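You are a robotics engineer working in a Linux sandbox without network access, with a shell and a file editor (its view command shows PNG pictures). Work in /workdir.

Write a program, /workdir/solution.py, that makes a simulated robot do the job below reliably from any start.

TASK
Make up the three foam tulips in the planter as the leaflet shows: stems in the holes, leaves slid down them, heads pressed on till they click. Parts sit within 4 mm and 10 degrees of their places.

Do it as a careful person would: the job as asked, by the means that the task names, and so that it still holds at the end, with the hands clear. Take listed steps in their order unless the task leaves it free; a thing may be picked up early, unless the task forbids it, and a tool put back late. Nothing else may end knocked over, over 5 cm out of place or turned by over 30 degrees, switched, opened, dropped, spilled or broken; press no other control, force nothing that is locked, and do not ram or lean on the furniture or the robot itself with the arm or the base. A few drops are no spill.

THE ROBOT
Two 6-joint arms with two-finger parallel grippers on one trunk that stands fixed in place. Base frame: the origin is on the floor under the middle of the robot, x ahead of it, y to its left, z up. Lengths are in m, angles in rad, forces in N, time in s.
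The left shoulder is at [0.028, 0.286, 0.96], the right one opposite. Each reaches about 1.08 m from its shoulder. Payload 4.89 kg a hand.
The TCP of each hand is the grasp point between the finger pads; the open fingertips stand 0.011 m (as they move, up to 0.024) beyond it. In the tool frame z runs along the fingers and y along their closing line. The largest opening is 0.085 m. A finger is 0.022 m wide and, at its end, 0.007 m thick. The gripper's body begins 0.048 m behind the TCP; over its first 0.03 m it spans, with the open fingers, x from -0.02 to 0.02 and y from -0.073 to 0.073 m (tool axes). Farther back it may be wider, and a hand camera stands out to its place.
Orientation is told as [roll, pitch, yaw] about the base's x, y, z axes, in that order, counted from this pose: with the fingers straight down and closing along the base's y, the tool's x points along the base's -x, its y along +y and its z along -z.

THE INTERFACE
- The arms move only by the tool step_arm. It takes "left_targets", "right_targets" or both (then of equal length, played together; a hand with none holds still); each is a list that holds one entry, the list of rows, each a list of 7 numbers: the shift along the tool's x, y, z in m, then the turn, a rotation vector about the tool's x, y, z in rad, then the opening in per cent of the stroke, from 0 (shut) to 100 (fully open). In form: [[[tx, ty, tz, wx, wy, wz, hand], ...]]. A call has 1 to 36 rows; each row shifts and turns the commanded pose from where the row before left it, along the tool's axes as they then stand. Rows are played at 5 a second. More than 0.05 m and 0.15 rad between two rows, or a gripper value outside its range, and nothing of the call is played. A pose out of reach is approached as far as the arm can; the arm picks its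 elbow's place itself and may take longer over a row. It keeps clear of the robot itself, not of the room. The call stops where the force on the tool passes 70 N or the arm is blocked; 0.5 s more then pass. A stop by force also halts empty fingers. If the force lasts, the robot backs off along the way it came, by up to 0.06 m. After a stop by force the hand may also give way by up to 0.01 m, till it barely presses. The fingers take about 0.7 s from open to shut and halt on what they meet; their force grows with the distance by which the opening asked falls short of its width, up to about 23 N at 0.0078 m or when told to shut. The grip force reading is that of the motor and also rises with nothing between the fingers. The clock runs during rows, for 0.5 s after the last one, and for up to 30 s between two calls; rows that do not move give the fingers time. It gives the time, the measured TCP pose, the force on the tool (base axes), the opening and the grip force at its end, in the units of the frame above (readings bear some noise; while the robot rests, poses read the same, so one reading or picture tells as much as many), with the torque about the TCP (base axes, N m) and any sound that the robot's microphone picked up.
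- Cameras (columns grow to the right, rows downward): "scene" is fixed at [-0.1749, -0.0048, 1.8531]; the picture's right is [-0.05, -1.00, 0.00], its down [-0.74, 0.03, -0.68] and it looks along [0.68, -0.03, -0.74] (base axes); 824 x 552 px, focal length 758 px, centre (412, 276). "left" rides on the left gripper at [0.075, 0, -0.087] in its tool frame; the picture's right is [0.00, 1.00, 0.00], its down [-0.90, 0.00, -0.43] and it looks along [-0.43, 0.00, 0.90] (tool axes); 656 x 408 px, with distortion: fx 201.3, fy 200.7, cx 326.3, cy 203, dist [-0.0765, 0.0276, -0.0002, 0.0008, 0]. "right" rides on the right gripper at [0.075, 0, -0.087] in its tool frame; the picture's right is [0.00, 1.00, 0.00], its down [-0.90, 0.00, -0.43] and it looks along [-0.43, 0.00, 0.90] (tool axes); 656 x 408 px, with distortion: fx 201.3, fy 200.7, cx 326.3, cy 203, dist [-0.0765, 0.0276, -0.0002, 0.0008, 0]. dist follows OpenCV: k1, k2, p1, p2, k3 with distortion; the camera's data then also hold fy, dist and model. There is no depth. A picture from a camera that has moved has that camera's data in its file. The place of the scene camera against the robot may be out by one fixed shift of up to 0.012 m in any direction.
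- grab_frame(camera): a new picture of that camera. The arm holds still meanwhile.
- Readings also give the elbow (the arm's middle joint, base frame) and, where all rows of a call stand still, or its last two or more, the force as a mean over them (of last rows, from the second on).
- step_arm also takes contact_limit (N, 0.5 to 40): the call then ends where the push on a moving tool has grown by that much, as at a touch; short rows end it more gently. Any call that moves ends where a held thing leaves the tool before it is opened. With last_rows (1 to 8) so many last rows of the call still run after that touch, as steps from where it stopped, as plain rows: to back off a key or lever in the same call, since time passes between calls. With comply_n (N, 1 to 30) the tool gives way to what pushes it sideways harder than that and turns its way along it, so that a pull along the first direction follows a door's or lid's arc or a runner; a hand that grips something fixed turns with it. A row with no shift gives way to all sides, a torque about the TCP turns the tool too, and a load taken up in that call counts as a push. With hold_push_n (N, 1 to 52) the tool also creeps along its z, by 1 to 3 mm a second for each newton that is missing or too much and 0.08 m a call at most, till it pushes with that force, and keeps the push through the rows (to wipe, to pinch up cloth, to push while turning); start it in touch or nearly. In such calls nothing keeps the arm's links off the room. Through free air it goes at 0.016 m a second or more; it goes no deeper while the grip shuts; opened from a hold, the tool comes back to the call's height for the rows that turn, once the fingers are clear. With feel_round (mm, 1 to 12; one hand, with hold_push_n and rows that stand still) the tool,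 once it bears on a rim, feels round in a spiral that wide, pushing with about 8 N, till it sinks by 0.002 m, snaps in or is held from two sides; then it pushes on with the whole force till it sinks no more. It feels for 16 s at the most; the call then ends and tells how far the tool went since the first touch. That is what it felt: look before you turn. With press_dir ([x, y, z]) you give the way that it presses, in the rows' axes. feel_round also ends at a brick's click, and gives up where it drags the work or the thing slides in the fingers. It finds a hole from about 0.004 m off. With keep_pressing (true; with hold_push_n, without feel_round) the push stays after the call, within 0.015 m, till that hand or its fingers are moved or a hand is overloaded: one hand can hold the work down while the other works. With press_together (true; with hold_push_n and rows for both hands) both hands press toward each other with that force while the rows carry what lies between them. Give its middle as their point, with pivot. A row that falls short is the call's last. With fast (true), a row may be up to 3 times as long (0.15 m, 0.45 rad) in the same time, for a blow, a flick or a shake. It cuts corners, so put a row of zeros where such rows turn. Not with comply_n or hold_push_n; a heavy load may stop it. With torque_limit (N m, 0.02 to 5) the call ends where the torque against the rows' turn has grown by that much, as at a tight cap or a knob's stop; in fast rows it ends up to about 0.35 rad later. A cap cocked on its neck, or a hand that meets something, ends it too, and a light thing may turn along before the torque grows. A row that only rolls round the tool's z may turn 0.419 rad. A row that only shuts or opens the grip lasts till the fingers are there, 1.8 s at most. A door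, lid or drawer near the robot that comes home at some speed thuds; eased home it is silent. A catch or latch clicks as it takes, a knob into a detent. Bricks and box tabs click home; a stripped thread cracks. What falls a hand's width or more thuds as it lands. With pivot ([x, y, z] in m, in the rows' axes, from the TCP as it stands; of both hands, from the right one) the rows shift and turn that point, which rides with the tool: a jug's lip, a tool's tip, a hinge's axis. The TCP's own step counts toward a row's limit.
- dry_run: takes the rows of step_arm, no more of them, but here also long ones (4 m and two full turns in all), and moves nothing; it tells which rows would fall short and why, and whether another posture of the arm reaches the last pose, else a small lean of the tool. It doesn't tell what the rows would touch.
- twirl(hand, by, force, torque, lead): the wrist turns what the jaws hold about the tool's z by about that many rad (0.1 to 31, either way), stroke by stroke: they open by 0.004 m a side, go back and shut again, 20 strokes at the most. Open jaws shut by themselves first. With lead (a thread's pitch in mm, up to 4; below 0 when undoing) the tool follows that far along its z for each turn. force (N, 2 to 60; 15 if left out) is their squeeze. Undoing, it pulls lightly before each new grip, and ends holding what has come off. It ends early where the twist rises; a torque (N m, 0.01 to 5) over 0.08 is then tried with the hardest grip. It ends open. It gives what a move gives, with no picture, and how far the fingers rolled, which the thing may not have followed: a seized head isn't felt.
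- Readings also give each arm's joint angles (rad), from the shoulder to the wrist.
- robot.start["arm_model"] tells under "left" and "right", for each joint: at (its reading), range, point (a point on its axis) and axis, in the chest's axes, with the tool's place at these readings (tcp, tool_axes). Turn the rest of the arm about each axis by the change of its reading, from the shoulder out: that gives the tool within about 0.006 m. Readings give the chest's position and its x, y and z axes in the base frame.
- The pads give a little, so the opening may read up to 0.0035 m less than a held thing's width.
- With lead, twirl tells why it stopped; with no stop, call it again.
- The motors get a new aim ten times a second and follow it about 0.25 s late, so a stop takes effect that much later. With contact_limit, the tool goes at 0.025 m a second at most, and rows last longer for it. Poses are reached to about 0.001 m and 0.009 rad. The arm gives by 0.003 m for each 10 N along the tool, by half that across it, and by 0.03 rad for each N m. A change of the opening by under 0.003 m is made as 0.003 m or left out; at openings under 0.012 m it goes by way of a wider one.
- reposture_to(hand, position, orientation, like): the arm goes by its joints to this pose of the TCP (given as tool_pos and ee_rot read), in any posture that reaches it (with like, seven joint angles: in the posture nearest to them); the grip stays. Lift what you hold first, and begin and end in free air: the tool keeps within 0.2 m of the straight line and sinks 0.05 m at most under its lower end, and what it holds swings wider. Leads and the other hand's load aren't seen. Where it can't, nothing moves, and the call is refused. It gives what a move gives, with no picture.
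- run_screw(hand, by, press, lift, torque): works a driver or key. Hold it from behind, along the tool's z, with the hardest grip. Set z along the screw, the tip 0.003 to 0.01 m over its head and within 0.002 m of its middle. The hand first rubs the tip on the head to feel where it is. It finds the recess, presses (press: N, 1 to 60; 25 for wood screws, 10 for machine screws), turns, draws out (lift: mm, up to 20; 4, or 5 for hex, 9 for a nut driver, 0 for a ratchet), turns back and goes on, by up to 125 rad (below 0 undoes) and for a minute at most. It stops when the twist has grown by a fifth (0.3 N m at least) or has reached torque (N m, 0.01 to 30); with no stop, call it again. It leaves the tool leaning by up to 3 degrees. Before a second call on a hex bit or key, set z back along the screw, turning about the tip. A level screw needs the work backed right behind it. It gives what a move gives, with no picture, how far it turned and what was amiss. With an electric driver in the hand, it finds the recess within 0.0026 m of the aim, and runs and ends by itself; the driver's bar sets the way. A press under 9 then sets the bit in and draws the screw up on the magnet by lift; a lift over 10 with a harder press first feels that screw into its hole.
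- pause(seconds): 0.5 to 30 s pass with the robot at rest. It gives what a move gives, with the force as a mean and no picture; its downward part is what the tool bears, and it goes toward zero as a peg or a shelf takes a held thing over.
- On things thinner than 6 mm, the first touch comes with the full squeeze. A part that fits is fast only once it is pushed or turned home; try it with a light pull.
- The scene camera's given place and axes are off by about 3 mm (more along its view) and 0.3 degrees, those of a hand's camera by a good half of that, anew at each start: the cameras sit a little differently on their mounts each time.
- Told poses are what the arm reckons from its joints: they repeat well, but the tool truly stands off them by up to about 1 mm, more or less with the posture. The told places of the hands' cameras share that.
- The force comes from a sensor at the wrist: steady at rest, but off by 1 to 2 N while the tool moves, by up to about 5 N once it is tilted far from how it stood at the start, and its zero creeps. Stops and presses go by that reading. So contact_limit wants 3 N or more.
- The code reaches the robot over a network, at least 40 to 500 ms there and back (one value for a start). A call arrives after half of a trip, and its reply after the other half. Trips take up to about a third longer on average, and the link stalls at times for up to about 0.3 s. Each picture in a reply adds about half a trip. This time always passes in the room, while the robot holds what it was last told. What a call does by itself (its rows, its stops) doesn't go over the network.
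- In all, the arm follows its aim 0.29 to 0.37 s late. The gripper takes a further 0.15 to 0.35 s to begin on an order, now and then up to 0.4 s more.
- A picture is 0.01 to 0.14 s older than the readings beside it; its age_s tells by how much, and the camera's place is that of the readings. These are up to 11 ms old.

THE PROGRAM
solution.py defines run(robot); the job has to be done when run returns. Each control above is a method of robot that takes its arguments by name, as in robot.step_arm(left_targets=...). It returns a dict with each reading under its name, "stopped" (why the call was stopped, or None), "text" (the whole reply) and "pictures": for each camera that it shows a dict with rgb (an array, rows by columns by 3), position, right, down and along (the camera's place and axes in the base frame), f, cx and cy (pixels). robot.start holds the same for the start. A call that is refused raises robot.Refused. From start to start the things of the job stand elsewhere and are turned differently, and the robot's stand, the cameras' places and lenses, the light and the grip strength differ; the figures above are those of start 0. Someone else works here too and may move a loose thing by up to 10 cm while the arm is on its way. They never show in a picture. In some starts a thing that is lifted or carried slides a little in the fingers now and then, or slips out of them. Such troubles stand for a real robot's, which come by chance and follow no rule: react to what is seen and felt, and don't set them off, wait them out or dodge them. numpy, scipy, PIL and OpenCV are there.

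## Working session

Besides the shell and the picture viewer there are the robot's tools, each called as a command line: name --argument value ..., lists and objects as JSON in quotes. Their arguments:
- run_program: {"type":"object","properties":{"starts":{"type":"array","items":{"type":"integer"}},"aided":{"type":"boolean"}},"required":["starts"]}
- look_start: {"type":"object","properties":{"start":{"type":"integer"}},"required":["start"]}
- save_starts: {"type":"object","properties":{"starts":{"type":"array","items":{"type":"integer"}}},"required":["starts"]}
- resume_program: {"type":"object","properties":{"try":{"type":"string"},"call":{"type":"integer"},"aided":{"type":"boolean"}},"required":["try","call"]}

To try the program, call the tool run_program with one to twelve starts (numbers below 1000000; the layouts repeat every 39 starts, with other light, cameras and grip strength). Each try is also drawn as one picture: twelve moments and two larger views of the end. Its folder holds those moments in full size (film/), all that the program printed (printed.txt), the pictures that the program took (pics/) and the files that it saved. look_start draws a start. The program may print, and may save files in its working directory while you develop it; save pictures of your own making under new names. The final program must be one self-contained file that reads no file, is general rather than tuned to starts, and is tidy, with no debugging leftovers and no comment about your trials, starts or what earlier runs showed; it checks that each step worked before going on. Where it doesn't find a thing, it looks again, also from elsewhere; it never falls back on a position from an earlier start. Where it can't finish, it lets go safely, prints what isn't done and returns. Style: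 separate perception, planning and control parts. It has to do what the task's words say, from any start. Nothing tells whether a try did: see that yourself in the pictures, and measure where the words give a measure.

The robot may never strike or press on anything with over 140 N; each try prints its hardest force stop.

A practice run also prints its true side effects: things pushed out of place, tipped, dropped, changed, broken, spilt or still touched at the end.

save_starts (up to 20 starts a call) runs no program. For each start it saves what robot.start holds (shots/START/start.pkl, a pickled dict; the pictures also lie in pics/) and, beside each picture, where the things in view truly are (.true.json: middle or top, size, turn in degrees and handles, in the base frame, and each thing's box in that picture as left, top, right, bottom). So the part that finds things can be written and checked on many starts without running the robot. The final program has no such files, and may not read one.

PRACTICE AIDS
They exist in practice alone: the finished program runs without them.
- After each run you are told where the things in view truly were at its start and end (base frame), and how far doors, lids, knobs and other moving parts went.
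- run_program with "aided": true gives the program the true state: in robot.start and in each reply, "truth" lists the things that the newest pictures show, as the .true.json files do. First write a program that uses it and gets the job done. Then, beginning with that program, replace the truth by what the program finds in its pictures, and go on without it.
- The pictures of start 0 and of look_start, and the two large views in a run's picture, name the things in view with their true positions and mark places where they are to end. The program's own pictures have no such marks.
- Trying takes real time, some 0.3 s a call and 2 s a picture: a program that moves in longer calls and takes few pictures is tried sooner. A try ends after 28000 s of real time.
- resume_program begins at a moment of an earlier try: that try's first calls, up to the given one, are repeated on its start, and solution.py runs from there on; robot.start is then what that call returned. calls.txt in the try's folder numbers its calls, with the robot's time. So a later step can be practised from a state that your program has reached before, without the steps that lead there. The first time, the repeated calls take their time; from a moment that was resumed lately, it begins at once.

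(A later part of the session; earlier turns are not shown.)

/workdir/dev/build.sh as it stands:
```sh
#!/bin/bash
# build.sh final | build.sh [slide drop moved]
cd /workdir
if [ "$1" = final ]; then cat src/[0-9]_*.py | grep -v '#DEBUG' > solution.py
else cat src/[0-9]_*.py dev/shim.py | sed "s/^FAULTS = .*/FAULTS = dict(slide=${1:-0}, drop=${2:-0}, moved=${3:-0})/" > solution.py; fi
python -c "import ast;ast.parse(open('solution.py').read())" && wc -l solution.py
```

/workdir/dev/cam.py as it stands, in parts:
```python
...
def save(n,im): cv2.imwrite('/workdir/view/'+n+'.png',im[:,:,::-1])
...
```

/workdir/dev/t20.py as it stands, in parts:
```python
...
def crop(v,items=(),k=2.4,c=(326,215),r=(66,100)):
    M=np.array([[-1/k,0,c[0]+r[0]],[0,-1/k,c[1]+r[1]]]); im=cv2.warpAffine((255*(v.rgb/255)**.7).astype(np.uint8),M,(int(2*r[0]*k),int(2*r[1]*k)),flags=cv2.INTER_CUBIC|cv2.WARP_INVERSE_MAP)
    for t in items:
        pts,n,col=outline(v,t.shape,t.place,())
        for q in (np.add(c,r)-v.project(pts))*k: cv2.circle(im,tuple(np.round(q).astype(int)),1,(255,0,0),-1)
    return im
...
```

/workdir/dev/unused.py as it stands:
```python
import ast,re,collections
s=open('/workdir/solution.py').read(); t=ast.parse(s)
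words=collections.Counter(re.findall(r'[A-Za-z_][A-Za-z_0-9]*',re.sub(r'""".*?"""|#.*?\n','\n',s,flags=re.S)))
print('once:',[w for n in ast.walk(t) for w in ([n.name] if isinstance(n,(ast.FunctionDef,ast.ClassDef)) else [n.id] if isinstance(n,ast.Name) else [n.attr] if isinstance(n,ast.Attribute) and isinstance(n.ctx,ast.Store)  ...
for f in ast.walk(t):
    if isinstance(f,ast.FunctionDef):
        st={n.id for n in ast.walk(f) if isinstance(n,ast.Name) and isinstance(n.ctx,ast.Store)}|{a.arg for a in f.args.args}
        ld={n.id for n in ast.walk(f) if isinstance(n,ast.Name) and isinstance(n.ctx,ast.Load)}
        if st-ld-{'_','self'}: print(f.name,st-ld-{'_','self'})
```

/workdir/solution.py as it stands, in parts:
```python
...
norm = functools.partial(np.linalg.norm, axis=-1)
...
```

View /workdir/view/a.png

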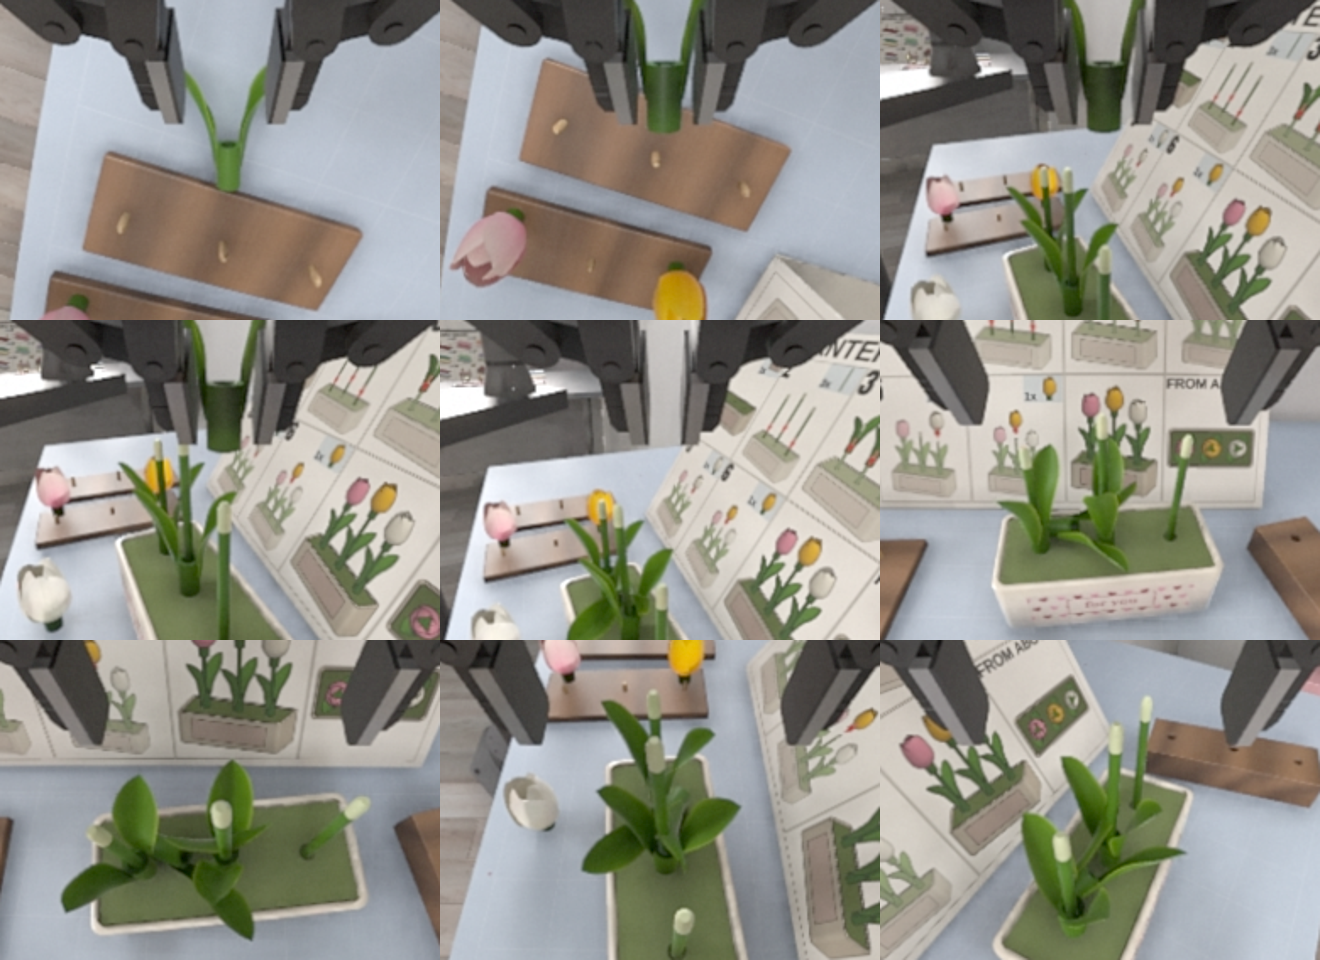

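```bash
cd /workdir; dev/build.sh final; awk 'length>120' solution.py; python dev/unused.py; diff solution.py dev/final_042.py; cp solution.py dev/final_045.py; cp -r src src_045
```

```text
2194 solution.py
once: ['Exception', 'ValueError', 'filter', 'tuple', 'reversed']
932d931
< BERTH = 90 * MM          # how far from everything a load is rather carried, since it may swing out in the fingers
1391,1393c1390
<         things = cKDTree(np.vstack([thing.cloud for thing in self.bench.things()]))
<         demands = dict.fromkeys([(12 * MM, BERTH * bool(load)), (12 * MM, 0), (need, 0)])
<         for (wide, berth), level, straight in itertools.product(demands, levels, (True, False)):
---
>         for wide, level, straight in itertools.product(dict.fromkeys([12 * MM, need]), levels, (True, False)):
1407,1408d1403
<             if things.query(origin(across))[0].min() < berth:
<                 continue
2174,2176c2169
<             # A stem hardly shows once its head is on, and the head then speaks for it.
<             headed = any((name, step[1]) in self.bench.fitted for name in HEADS)
<             if shift > 4 * MM and not (step[0] == 'stem' and headed):
---
>             if shift > 4 * MM:
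```

run_program --starts '[229,230,231,232,233,234,235,236,237,238,239,240]'

```text
start 229: the program ran to its end; ended at 830 s after 357 calls; force stops 0; side effects: none; picture: runs/045_start229/film.png
truly, at the start (base frame, m): tulip planter middle [0.709, -0.183, 0.749], turned 135.0 degrees; tulip stem middle [0.785, -0.401, 0.796], turned -15.0 degrees; tulip stem middle [0.801, -0.341, 0.796], turned -15.0 degrees; tulip stem middle [0.816, -0.281, 0.796], turned -15.0 degrees; tulip leaf sleeve middle [0.407, 0.068, 0.757], turned 58.0 degrees; tulip leaf sleeve middle [0.517, 0.129, 0.757], turned 20.0 degrees; tulip leaf sleeve middle [0.474, -0.035, 0.767], turned -115.0 degrees; tulip head middle [0.649, -0.25, 0.75], turned 27.0 degrees; tulip head middle [0.615, -0.067, 0.76], turned -141.0 degrees; tulip head middle [0.583, -0.208, 0.75], turned -102.0 degrees; leaf board middle [0.471, -0.01, 0.733], turned -45.0 degrees; flower board middle [0.55, -0.076, 0.73], turned -51.0 degrees; leaflet middle [0.834, -0.07, 0.853], turned -46.0 degrees
truly, at the end (base frame, m): tulip planter middle [0.709, -0.183, 0.749], turned 135.0 degrees; tulip stem middle [0.709, -0.184, 0.818], turned 0.0 degrees; tulip stem middle [0.674, -0.148, 0.798], turned 10.0 degrees; tulip stem middle [0.745, -0.219, 0.798], turned -10.0 degrees; tulip leaf sleeve middle [0.71, -0.183, 0.813], turned 21.0 degrees; tulip leaf sleeve middle [0.674, -0.148, 0.813], turned 19.0 degrees; tulip leaf sleeve middle [0.745, -0.218, 0.813], turned -163.0 degrees; tulip head middle [0.744, -0.22, 0.884], turned 27.0 degrees; tulip head middle [0.709, -0.185, 0.904], turned -158.0 degrees; tulip head middle [0.674, -0.15, 0.884], turned -105.0 degrees
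The three tulips are made up.

start 230: the program ran to its end; ended at 686 s after 273 calls; force stops 0; side effects: none; picture: runs/045_start230/film.png
truly, at the start (base frame, m): tulip planter middle [0.755, -0.093, 0.749], turned -53.0 degrees; tulip stem middle [0.896, -0.35, 0.796], turned -25.0 degrees; tulip stem middle [0.922, -0.294, 0.796], turned -25.0 degrees; tulip stem middle [0.948, -0.237, 0.796], turned -25.0 degrees; tulip leaf sleeve middle [0.468, 0.103, 0.757], turned 29.0 degrees; tulip leaf sleeve middle [0.608, 0.089, 0.767], turned 84.0 degrees; tulip leaf sleeve middle [0.558, 0.21, 0.757], turned -8.0 degrees; tulip head middle [0.726, -0.251, 0.75], turned 126.0 degrees; tulip head middle [0.656, -0.132, 0.75], turned -2.0 degrees; tulip head middle [0.579, -0.041, 0.76], turned 72.0 degrees; leaf board middle [0.555, 0.067, 0.733], turned -43.0 degrees; flower board middle [0.609, -0.032, 0.73], turned -50.0 degrees; stem rack middle [0.92, -0.294, 0.736], turned -25.0 degrees; leaflet middle [0.873, 0.037, 0.853], turned -45.0 degrees
truly, at the end (base frame, m): tulip planter middle [0.754, -0.093, 0.749], turned -53.0 degrees; tulip stem middle [0.725, -0.053, 0.798], turned -5.0 degrees; tulip stem middle [0.785, -0.133, 0.798], turned -17.0 degrees; tulip stem middle [0.755, -0.093, 0.818], turned -13.0 degrees; tulip leaf sleeve middle [0.755, -0.093, 0.813], turned 7.0 degrees; tulip leaf sleeve middle [0.785, -0.133, 0.813], turned 9.0 degrees; tulip leaf sleeve middle [0.724, -0.053, 0.813], turned 10.0 degrees; tulip head middle [0.725, -0.053, 0.884], turned 147.0 degrees; tulip head middle [0.756, -0.093, 0.904], turned -61.0 degrees; tulip head middle [0.786, -0.133, 0.884], turned 63.0 degrees
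The three tulips are made up.

start 231: the program ran to its end; ended at 773 s after 291 calls; force stops 0; side effects: none; picture: runs/045_start231/film.png
truly, at the start (base frame, m): tulip planter middle [0.71, -0.143, 0.749], turned 133.0 degrees; tulip stem middle [0.817, -0.374, 0.796], turned -70.0 degrees; tulip stem middle [0.875, -0.353, 0.796], turned -70.0 degrees; tulip stem middle [0.934, -0.331, 0.796], turned -70.0 degrees; tulip leaf sleeve middle [0.612, 0.176, 0.757], turned -138.0 degrees; tulip leaf sleeve middle [0.444, 0.102, 0.757], turned -138.0 degrees; tulip leaf sleeve middle [0.515, 0.161, 0.757], turned 157.0 degrees; tulip head middle [0.579, -0.164, 0.75], turned -143.0 degrees; tulip head middle [0.769, -0.274, 0.75], turned 152.0 degrees; tulip head middle [0.649, -0.222, 0.75], turned -159.0 degrees; leaf board middle [0.506, 0.025, 0.733], turned -45.0 degrees; flower board middle [0.581, -0.049, 0.73], turned -45.0 degrees; stem rack middle [0.874, -0.351, 0.736], turned -70.0 degrees; leaflet middle [0.841, -0.008, 0.853], turned -45.0 degrees
truly, at the end (base frame, m): tulip planter middle [0.71, -0.143, 0.749], turned 133.0 degrees; tulip stem middle [0.745, -0.18, 0.798], turned -47.0 degrees; tulip stem middle [0.676, -0.107, 0.798], turned -54.0 degrees; tulip stem middle [0.709, -0.142, 0.818], turned -47.0 degrees; tulip leaf sleeve middle [0.744, -0.179, 0.813], turned -165.0 degrees; tulip leaf sleeve middle [0.71, -0.142, 0.813], turned -163.0 degrees; tulip leaf sleeve middle [0.676, -0.106, 0.813], turned 18.0 degrees; tulip head middle [0.745, -0.18, 0.884], turned -154.0 degrees; tulip head middle [0.709, -0.141, 0.904], turned 177.0 degrees; tulip head middle [0.676, -0.107, 0.884], turned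 -143.0 degrees
The three tulips are made up.

start 232: the program ran to its end; ended at 897 s after 370 calls; force stops 0; side effects: none; picture: runs/045_start232/film.png
truly, at the start (base frame, m): tulip planter middle [0.833, -0.223, 0.749], turned -142.0 degrees; tulip stem middle [0.877, -0.351, 0.796], turned -41.0 degrees; tulip stem middle [0.917, -0.304, 0.796], turned -41.0 degrees; tulip stem middle [0.957, -0.257, 0.796], turned -41.0 degrees; tulip leaf sleeve middle [0.731, -0.172, 0.757], turned -174.0 degrees; tulip leaf sleeve middle [0.699, 0.209, 0.757], turned 130.0 degrees; tulip leaf sleeve middle [0.657, 0.142, 0.757], turned -64.0 degrees; tulip head middle [0.76, -0.092, 0.75], turned -108.0 degrees; tulip head middle [0.647, -0.033, 0.76], turned -82.0 degrees; tulip head middle [0.464, 0.104, 0.75], turned -39.0 degrees; leaf board middle [0.577, 0.026, 0.733], turned -45.0 degrees; flower board middle [0.651, -0.054, 0.73], turned -38.0 degrees; leaflet middle [0.911, -0.008, 0.853], turned -45.0 degrees; stem rack middle [0.915, -0.304, 0.736], turned -41.0 degrees
truly, at the end (base frame, m): tulip planter middle [0.833, -0.222, 0.749], turned -142.0 degrees; tulip stem middle [0.873, -0.192, 0.798], turned -32.0 degrees; tulip stem middle [0.793, -0.254, 0.798], turned -31.0 degrees; tulip stem middle [0.833, -0.223, 0.818], turned -37.0 degrees; tulip leaf sleeve middle [0.832, -0.222, 0.813], turned 98.0 degrees; tulip leaf sleeve middle [0.872, -0.192, 0.813], turned 102.0 degrees; tulip leaf sleeve middle [0.793, -0.253, 0.813], turned -80.0 degrees; tulip head middle [0.873, -0.192, 0.884], turned -120.0 degrees; tulip head middle [0.834, -0.223, 0.904], turned -100.0 degrees; tulip head middle [0.792, -0.254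, 0.884], turned -74.0 degrees
The three tulips are made up.

start 233: the program ran to its end; ended at 847 s after 325 calls; force stops 0; side effects: none; picture: runs/045_start233/film.png
truly, at the start (base frame, m): tulip planter middle [0.75, -0.251, 0.749], turned 94.0 degrees; tulip stem middle [0.818, -0.397, 0.796], turned -58.0 degrees; tulip stem middle [0.87, -0.364, 0.796], turned -58.0 degrees; tulip stem middle [0.923, -0.331, 0.796], turned -58.0 degrees; tulip leaf sleeve middle [0.418, 0.002, 0.757], turned -78.0 degrees; tulip leaf sleeve middle [0.429, 0.101, 0.757], turned -72.0 degrees; tulip leaf sleeve middle [0.538, 0.087, 0.767], turned -146.0 degrees; tulip head middle [0.5, 0.153, 0.75], turned -26.0 degrees; tulip head middle [0.554, -0.091, 0.76], turned 22.0 degrees; tulip head middle [0.625, -0.186, 0.75], turned 120.0 degrees; leaf board middle [0.506, 0.026, 0.733], turned -45.0 degrees; flower board middle [0.587, -0.07, 0.73], turned -57.0 degrees; leaflet middle [0.825, -0.002, 0.853], turned -47.0 degrees; stem rack middle [0.869, -0.363, 0.736], turned -58.0 degrees
truly, at the end (base frame, m): tulip planter middle [0.75, -0.251, 0.749], turned 94.0 degrees; tulip stem middle [0.746, -0.201, 0.798], turned -46.0 degrees; tulip stem middle [0.754, -0.301, 0.798], turned -57.0 degrees; tulip stem middle [0.751, -0.251, 0.818], turned -47.0 degrees; tulip leaf sleeve middle [0.747, -0.201, 0.813], turned -24.0 degrees; tulip leaf sleeve middle [0.75, -0.251, 0.813], turned 155.0 degrees; tulip leaf sleeve middle [0.754, -0.301, 0.813], turned -24.0 degrees; tulip head middle [0.755, -0.302, 0.884], turned -68.0 degrees; tulip head middle [0.751, -0.252, 0.904], turned 43.0 degrees; tulip head middle [0.746, -0.201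, 0.884], turned 117.0 degrees
The three tulips are made up.

start 234: the program ran to its end; ended at 1065 s after 417 calls; force stops 0; side effects: none; picture: runs/045_start234/film.png
truly, at the start (base frame, m): tulip planter middle [0.744, -0.089, 0.749], turned -50.0 degrees; tulip stem middle [0.847, -0.215, 0.796], turned -71.0 degrees; tulip stem middle [0.905, -0.195, 0.796], turned -71.0 degrees; tulip stem middle [0.964, -0.175, 0.796], turned -71.0 degrees; tulip leaf sleeve middle [0.465, 0.163, 0.757], turned -10.0 degrees; tulip leaf sleeve middle [0.625, -0.079, 0.757], turned 128.0 degrees; tulip leaf sleeve middle [0.601, -0.118, 0.757], turned -50.0 degrees; tulip head middle [0.531, 0.245, 0.75], turned -90.0 degrees; tulip head middle [0.654, -0.003, 0.738], turned -173.0 degrees; tulip head middle [0.666, -0.164, 0.75], turned -104.0 degrees; leaflet middle [0.768, 0.117, 0.853], turned -44.0 degrees; leaf board middle [0.506, 0.096, 0.733], turned -45.0 degrees; flower board middle [0.581, 0.022, 0.73], turned -45.0 degrees
truly, at the end (base frame, m): tulip planter middle [0.744, -0.089, 0.749], turned -50.0 degrees; tulip stem middle [0.713, -0.051, 0.798], turned -53.0 degrees; tulip stem middle [0.776, -0.128, 0.798], turned -60.0 degrees; tulip stem middle [0.745, -0.089, 0.818], turned -68.0 degrees; tulip leaf sleeve middle [0.744, -0.089, 0.813], turned 14.0 degrees; tulip leaf sleeve middle [0.776, -0.127, 0.813], turned 10.0 degrees; tulip leaf sleeve middle [0.712, -0.05, 0.813], turned 13.0 degrees; tulip head middle [0.713, -0.052, 0.884], turned -126.0 degrees; tulip head middle [0.745, -0.09, 0.904], turned -95.0 degrees; tulip head middle [0.775, -0.128, 0.884], turned -102.0 degrees
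The three tulips are made up.

start 235: the program ran to its end; ended at 711 s after 330 calls; force stops 0; side effects: none; picture: runs/045_start235/film.png
truly, at the start (base frame, m): tulip planter middle [0.688, -0.157, 0.749], turned -143.0 degrees; tulip stem middle [0.844, -0.397, 0.796], turned -58.0 degrees; tulip stem middle [0.897, -0.364, 0.796], turned -58.0 degrees; tulip stem middle [0.949, -0.33, 0.796], turned -58.0 degrees; tulip leaf sleeve middle [0.643, 0.126, 0.757], turned -9.0 degrees; tulip leaf sleeve middle [0.448, 0.016, 0.757], turned -148.0 degrees; tulip leaf sleeve middle [0.546, 0.158, 0.757], turned -11.0 degrees; tulip head middle [0.544, -0.111, 0.76], turned 111.0 degrees; tulip head middle [0.763, -0.282, 0.75], turned 9.0 degrees; tulip head middle [0.754, -0.379, 0.75], turned -91.0 degrees; leaf board middle [0.542, -0.01, 0.733], turned -45.0 degrees; flower board middle [0.616, -0.084, 0.73], turned -45.0 degrees; leaflet middle [0.89, -0.059, 0.853], turned -46.0 degrees; stem rack middle [0.895, -0.363, 0.736], turned -58.0 degrees
truly, at the end (base frame, m): tulip planter middle [0.688, -0.157, 0.749], turned -143.0 degrees; tulip stem middle [0.729, -0.128, 0.798], turned -31.0 degrees; tulip stem middle [0.649, -0.188, 0.798], turned -46.0 degrees; tulip stem middle [0.689, -0.157, 0.818], turned -28.0 degrees; tulip leaf sleeve middle [0.688, -0.157, 0.813], turned -84.0 degrees; tulip leaf sleeve middle [0.648, -0.187, 0.813], turned -80.0 degrees; tulip leaf sleeve middle [0.728, -0.127, 0.813], turned 104.0 degrees; tulip head middle [0.729, -0.128, 0.884], turned 108.0 degrees; tulip head middle [0.691, -0.158, 0.904], turned 28.0 degrees; tulip head middle [0.649, -0.188, 0.884], turned -69.0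 degrees
The three tulips are made up.

start 236: the program ran to its end; ended at 642 s after 281 calls; force stops 0; side effects: none; picture: runs/045_start236/film.png
truly, at the start (base frame, m): tulip planter middle [0.705, -0.179, 0.749], turned -167.0 degrees; tulip stem middle [0.813, -0.386, 0.796], turned -54.0 degrees; tulip stem middle [0.864, -0.35, 0.796], turned -54.0 degrees; tulip stem middle [0.914, -0.314, 0.796], turned -54.0 degrees; tulip leaf sleeve middle [0.64, 0.151, 0.767], turned -17.0 degrees; tulip leaf sleeve middle [0.597, 0.084, 0.767], turned 96.0 degrees; tulip leaf sleeve middle [0.427, 0.018, 0.757], turned -167.0 degrees; tulip head middle [0.632, -0.087, 0.75], turned 156.0 degrees; tulip head middle [0.471, 0.169, 0.75], turned -1.0 degrees; tulip head middle [0.794, -0.277, 0.75], turned 54.0 degrees; leaf board middle [0.595, 0.117, 0.733], turned -44.0 degrees; flower board middle [0.581, -0.049, 0.73], turned -45.0 degrees; leaflet middle [0.865, -0.036, 0.853], turned -46.0 degrees; stem rack middle [0.862, -0.349, 0.736], turned -54.0 degrees
truly, at the end (base frame, m): tulip planter middle [0.705, -0.179, 0.749], turned -167.0 degrees; tulip stem middle [0.656, -0.19, 0.798], turned -35.0 degrees; tulip stem middle [0.754, -0.168, 0.798], turned -47.0 degrees; tulip stem middle [0.705, -0.18, 0.818], turned -45.0 degrees; tulip leaf sleeve middle [0.754, -0.168, 0.813], turned -100.0 degrees; tulip leaf sleeve middle [0.657, -0.19, 0.813], turned -103.0 degrees; tulip leaf sleeve middle [0.705, -0.179, 0.813], turned 76.0 degrees; tulip head middle [0.753, -0.17, 0.884], turned 150.0 degrees; tulip head middle [0.705, -0.181, 0.904], turned -25.0 degrees; tulip head middle [0.655, -0.191, 0.884], turned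 60.0 degrees
The three tulips are made up.

start 237: the program ran to its end; ended at 907 s after 360 calls; force stops 0; side effects: none; picture: runs/045_start237/film.png
truly, at the start (base frame, m): tulip planter middle [0.75, -0.095, 0.749], turned -44.0 degrees; tulip stem middle [0.802, -0.266, 0.796], turned -54.0 degrees; tulip stem middle [0.852, -0.229, 0.796], turned -54.0 degrees; tulip stem middle [0.902, -0.193, 0.796], turned -54.0 degrees; tulip leaf sleeve middle [0.681, -0.191, 0.757], turned -23.0 degrees; tulip leaf sleeve middle [0.456, 0.064, 0.767], turned 91.0 degrees; tulip leaf sleeve middle [0.422, 0.12, 0.757], turned 35.0 degrees; tulip head middle [0.633, -0.043, 0.737], turned -145.0 degrees; tulip head middle [0.746, -0.22, 0.75], turned -138.0 degrees; tulip head middle [0.621, -0.11, 0.75], turned -164.0 degrees; leaf board middle [0.535, 0.103, 0.733], turned -45.0 degrees; flower board middle [0.594, 0.018, 0.73], turned -38.0 degrees; leaflet middle [0.863, 0.048, 0.853], turned -44.0 degrees; stem rack middle [0.85, -0.228, 0.736], turned -54.0 degrees
truly, at the end (base frame, m): tulip planter middle [0.75, -0.095, 0.749], turned -44.0 degrees; tulip stem middle [0.714, -0.06, 0.798], turned -33.0 degrees; tulip stem middle [0.787, -0.13, 0.798], turned -52.0 degrees; tulip stem middle [0.75, -0.096, 0.818], turned -41.0 degrees; tulip leaf sleeve middle [0.714, -0.061, 0.813], turned 20.0 degrees; tulip leaf sleeve middle [0.75, -0.095, 0.813], turned 18.0 degrees; tulip leaf sleeve middle [0.787, -0.13, 0.813], turned 24.0 degrees; tulip head middle [0.714, -0.059, 0.884], turned 46.0 degrees; tulip head middle [0.75, -0.096, 0.904], turned -133.0 degrees; tulip head middle [0.787, -0.131, 0.884], turned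 -172.0 degrees
The three tulips are made up.

start 238: the program ran to its end; ended at 917 s after 353 calls; force stops 0; side effects: none; picture: runs/045_start238/film.png
truly, at the start (base frame, m): tulip planter middle [0.817, -0.151, 0.749], turned -47.0 degrees; tulip stem middle [0.878, -0.345, 0.796], turned -47.0 degrees; tulip stem middle [0.924, -0.303, 0.796], turned -47.0 degrees; tulip stem middle [0.969, -0.261, 0.796], turned -47.0 degrees; tulip leaf sleeve middle [0.782, -0.247, 0.757], turned -178.0 degrees; tulip leaf sleeve middle [0.478, 0.053, 0.757], turned -113.0 degrees; tulip leaf sleeve middle [0.519, 0.141, 0.757], turned -141.0 degrees; tulip head middle [0.651, -0.16, 0.75], turned -88.0 degrees; tulip head middle [0.702, -0.201, 0.75], turned 97.0 degrees; tulip head middle [0.707, 0.098, 0.75], turned 14.0 degrees; leaf board middle [0.577, 0.026, 0.733], turned -45.0 degrees; flower board middle [0.651, -0.049, 0.73], turned -45.0 degrees; leaflet middle [0.967, -0.056, 0.853], turned -45.0 degrees
truly, at the end (base frame, m): tulip planter middle [0.817, -0.151, 0.749], turned -47.0 degrees; tulip stem middle [0.783, -0.114, 0.798], turned -24.0 degrees; tulip stem middle [0.851, -0.188, 0.798], turned -39.0 degrees; tulip stem middle [0.816, -0.15, 0.818], turned -38.0 degrees; tulip leaf sleeve middle [0.816, -0.151, 0.813], turned -166.0 degrees; tulip leaf sleeve middle [0.783, -0.114, 0.813], turned -160.0 degrees; tulip leaf sleeve middle [0.851, -0.188, 0.813], turned -163.0 degrees; tulip head middle [0.783, -0.113, 0.884], turned -88.0 degrees; tulip head middle [0.815, -0.15, 0.904], turned 103.0 degrees; tulip head middle [0.852, -0.188, 0.884], turned 149.0 degrees
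Setback: the white part is no longer where it was
The three tulips are made up.

start 239: the program ran to its end; ended at 768 s after 344 calls; force stops 0; side effects: none; picture: runs/045_start239/film.png
truly, at the start (base frame, m): tulip planter middle [0.742, -0.065, 0.749], turned -44.0 degrees; tulip stem middle [0.87, -0.285, 0.796], turned -60.0 degrees; tulip stem middle [0.924, -0.253, 0.796], turned -60.0 degrees; tulip stem middle [0.977, -0.222, 0.796], turned -60.0 degrees; tulip leaf sleeve middle [0.404, 0.097, 0.757], turned 160.0 degrees; tulip leaf sleeve middle [0.501, 0.194, 0.757], turned 170.0 degrees; tulip leaf sleeve middle [0.676, -0.173, 0.757], turned -169.0 degrees; tulip head middle [0.64, -0.098, 0.75], turned -149.0 degrees; tulip head middle [0.576, 0.25, 0.75], turned 180.0 degrees; tulip head middle [0.499, -0.036, 0.75], turned -163.0 degrees; leaf board middle [0.506, 0.096, 0.733], turned -45.0 degrees; flower board middle [0.581, 0.022, 0.73], turned -45.0 degrees; leaflet middle [0.841, 0.063, 0.853], turned -45.0 degrees; stem rack middle [0.922, -0.252, 0.736], turned -60.0 degrees
truly, at the end (base frame, m): tulip planter middle [0.742, -0.065, 0.749], turned -44.0 degrees; tulip stem middle [0.706, -0.031, 0.798], turned -45.0 degrees; tulip stem middle [0.778, -0.1, 0.798], turned -52.0 degrees; tulip stem middle [0.742, -0.066, 0.818], turned -41.0 degrees; tulip leaf sleeve middle [0.706, -0.03, 0.813], turned -156.0 degrees; tulip leaf sleeve middle [0.778, -0.1, 0.813], turned -161.0 degrees; tulip leaf sleeve middle [0.742, -0.065, 0.813], turned -158.0 degrees; tulip head middle [0.706, -0.032, 0.884], turned -140.0 degrees; tulip head middle [0.742, -0.066, 0.904], turned 139.0 degrees;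 tulip head middle [0.778, -0.101, 0.884], turned 171.0 degrees
The three tulips are made up.

start 240: the program ran to its end; ended at 1150 s after 465 calls; force stops 0; side effects: none; picture: runs/045_start240/film.png
truly, at the start (base frame, m): tulip planter middle [0.732, -0.158, 0.749], turned -146.0 degrees; tulip stem middle [0.784, -0.279, 0.796], turned -61.0 degrees; tulip stem middle [0.838, -0.249, 0.796], turned -61.0 degrees; tulip stem middle [0.893, -0.219, 0.796], turned -61.0 degrees; tulip leaf sleeve middle [0.648, -0.118, 0.757], turned 25.0 degrees; tulip leaf sleeve middle [0.601, 0.11, 0.767], turned 4.0 degrees; tulip leaf sleeve middle [0.554, 0.212, 0.757], turned 108.0 degrees; tulip head middle [0.464, 0.181, 0.75], turned -93.0 degrees; tulip head middle [0.664, 0.012, 0.76], turned 111.0 degrees; tulip head middle [0.596, -0.029, 0.76], turned -29.0 degrees; leaf board middle [0.551, 0.079, 0.733], turned -44.0 degrees; flower board middle [0.614, -0.018, 0.73], turned -38.0 degrees; stem rack middle [0.837, -0.248, 0.736], turned -61.0 degrees
truly, at the end (base frame, m): tulip planter middle [0.732, -0.158, 0.749], turned -146.0 degrees; tulip stem middle [0.774, -0.13, 0.798], turned -38.0 degrees; tulip stem middle [0.691, -0.186, 0.798], turned -48.0 degrees; tulip stem middle [0.732, -0.158, 0.818], turned -53.0 degrees; tulip leaf sleeve middle [0.69, -0.186, 0.813], turned 100.0 degrees; tulip leaf sleeve middle [0.773, -0.13, 0.813], turned -81.0 degrees; tulip leaf sleeve middle [0.732, -0.157, 0.813], turned 97.0 degrees; tulip head middle [0.775, -0.131, 0.884], turned -122.0 degrees; tulip head middle [0.733, -0.159, 0.904], turned 74.0 degrees; tulip head middle [0.691, -0.187, 0.884], turned -46.0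 degrees
The three tulips are made up.
```

```bash
cd /workdir; python - <<'E'
import numpy as np
R={229:((709,-183,135),[(710,-183,21),(674,-148,19),(745,-218,-163)],[(744,-220),(709,-185),(674,-150)]),
230:((754,-93,-53),[(755,-93,7),(785,-133,9),(724,-53,10)],[(725,-53),(756,-93),(786,-133)]),
231:((710,-143,133),[(744,-179,-165),(710,-142,-163),(676,-106,18)],[(745,-180),(709,-141),(676,-107)]),
232:((833,-222,-142),[(832,-222,98),(872,-192,102),(793,-253,-80)],[(873,-192),(834,-223),(792,-254)]),
233:((750,-251,94),[(747,-201,-24),(750,-251,155),(754,-301,-24)],[(755,-302),(751,-252),(746,-201)]),
234:((744,-89,-50),[(744,-89,14),(776,-127,10),(712,-50,13)],[(713,-52),(745,-90),(775,-128)]),
235:((688,-157,-143),[(688,-157,-84),(648,-187,-80),(728,-127,104)],[(729,-128),(691,-158),(649,-188)]),
236:((705,-179,-167),[(754,-168,-100),(657,-190,-103),(705,-179,76)],[(753,-170),(705,-181),(655,-191)]),
237:((750,-95,-44),[(714,-61,20),(750,-95,18),(787,-130,24)],[(714,-59),(750,-96),(787,-131)]),
238:((817,-151,-47),[(816,-151,-166),(783,-114,-160),(851,-188,-163)],[(783,-113),(815,-150),(852,-188)]),
239:((742,-65,-44),[(706,-30,-156),(778,-100,-161),(742,-65,-158)],[(706,-32),(742,-66),(778,-101)]),
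240:((732,-158,-146),[(690,-186,100),(773,-130,-81),(732,-157,97)],[(775,-131),(733,-159),(691,-187)])}
for s,(p,L,H) in R.items():
    a=np.radians(p[2]); holes=np.array(p[:2])+np.outer([-50,0,50],[np.cos(a),np.sin(a)])
    print(s,'heads mm (pink,yellow,white order)',np.linalg.norm(np.array(H)-holes,axis=1).round(1),'leaves deg',[(l[2]-p[2]-64+90)%180-90 for l in L])
from PIL import Image
im=Image.new('RGB',(4*330,3*230))
for i,s in enumerate(R):
    im.paste(Image.open(f'runs/045_start{s}/film.png').crop((20,600,620,1000)).resize((330,230)),(330*(i%4),230*(i//4)))
im.save('view/a.png')
E
cmp solution.py dev/final_045.py && echo same; grep -n -i "start\b\|run [0-9]\|debug\|trial" solution.py | grep "#\|\"\"\"" 
```

```text
229 heads mm (pink,yellow,white order) [1.7 2.  2.4] leaves deg [2, 0, -2]
230 heads mm (pink,yellow,white order) [1.1 2.  1.9] leaves deg [-4, -2, -1]
231 heads mm (pink,yellow,white order) [1.  2.2 0.6] leaves deg [-2, 0, 1]
232 heads mm (pink,yellow,white order) [1.  1.4 2. ] leaves deg [-4, 0, -2]
233 heads mm (pink,yellow,white order) [1.9 1.4 0.5] leaves deg [-2, -3, -2]
234 heads mm (pink,yellow,white order) [1.7 1.4 1.3] leaves deg [0, -4, -1]
235 heads mm (pink,yellow,white order) [1.5 3.2 1.3] leaves deg [-5, -1, 3]
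236 heads mm (pink,yellow,white order) [2.4 2.  1.5] leaves deg [3, 0, -1]
237 heads mm (pink,yellow,white order) [1.3 1.  1.6] leaves deg [0, -2, 4]
238 heads mm (pink,yellow,white order) [1.4 2.2 1. ] leaves deg [-3, 3, 0]
239 heads mm (pink,yellow,white order) [1.7 1.  1.3] leaves deg [4, -1, 2]
240 heads mm (pink,yellow,white order) [1.8 1.4 1.1] leaves deg [2, 1, -1]
same
99:    """`count` poses on the straight way from `start` to `end`, the last one being `end`."""
```

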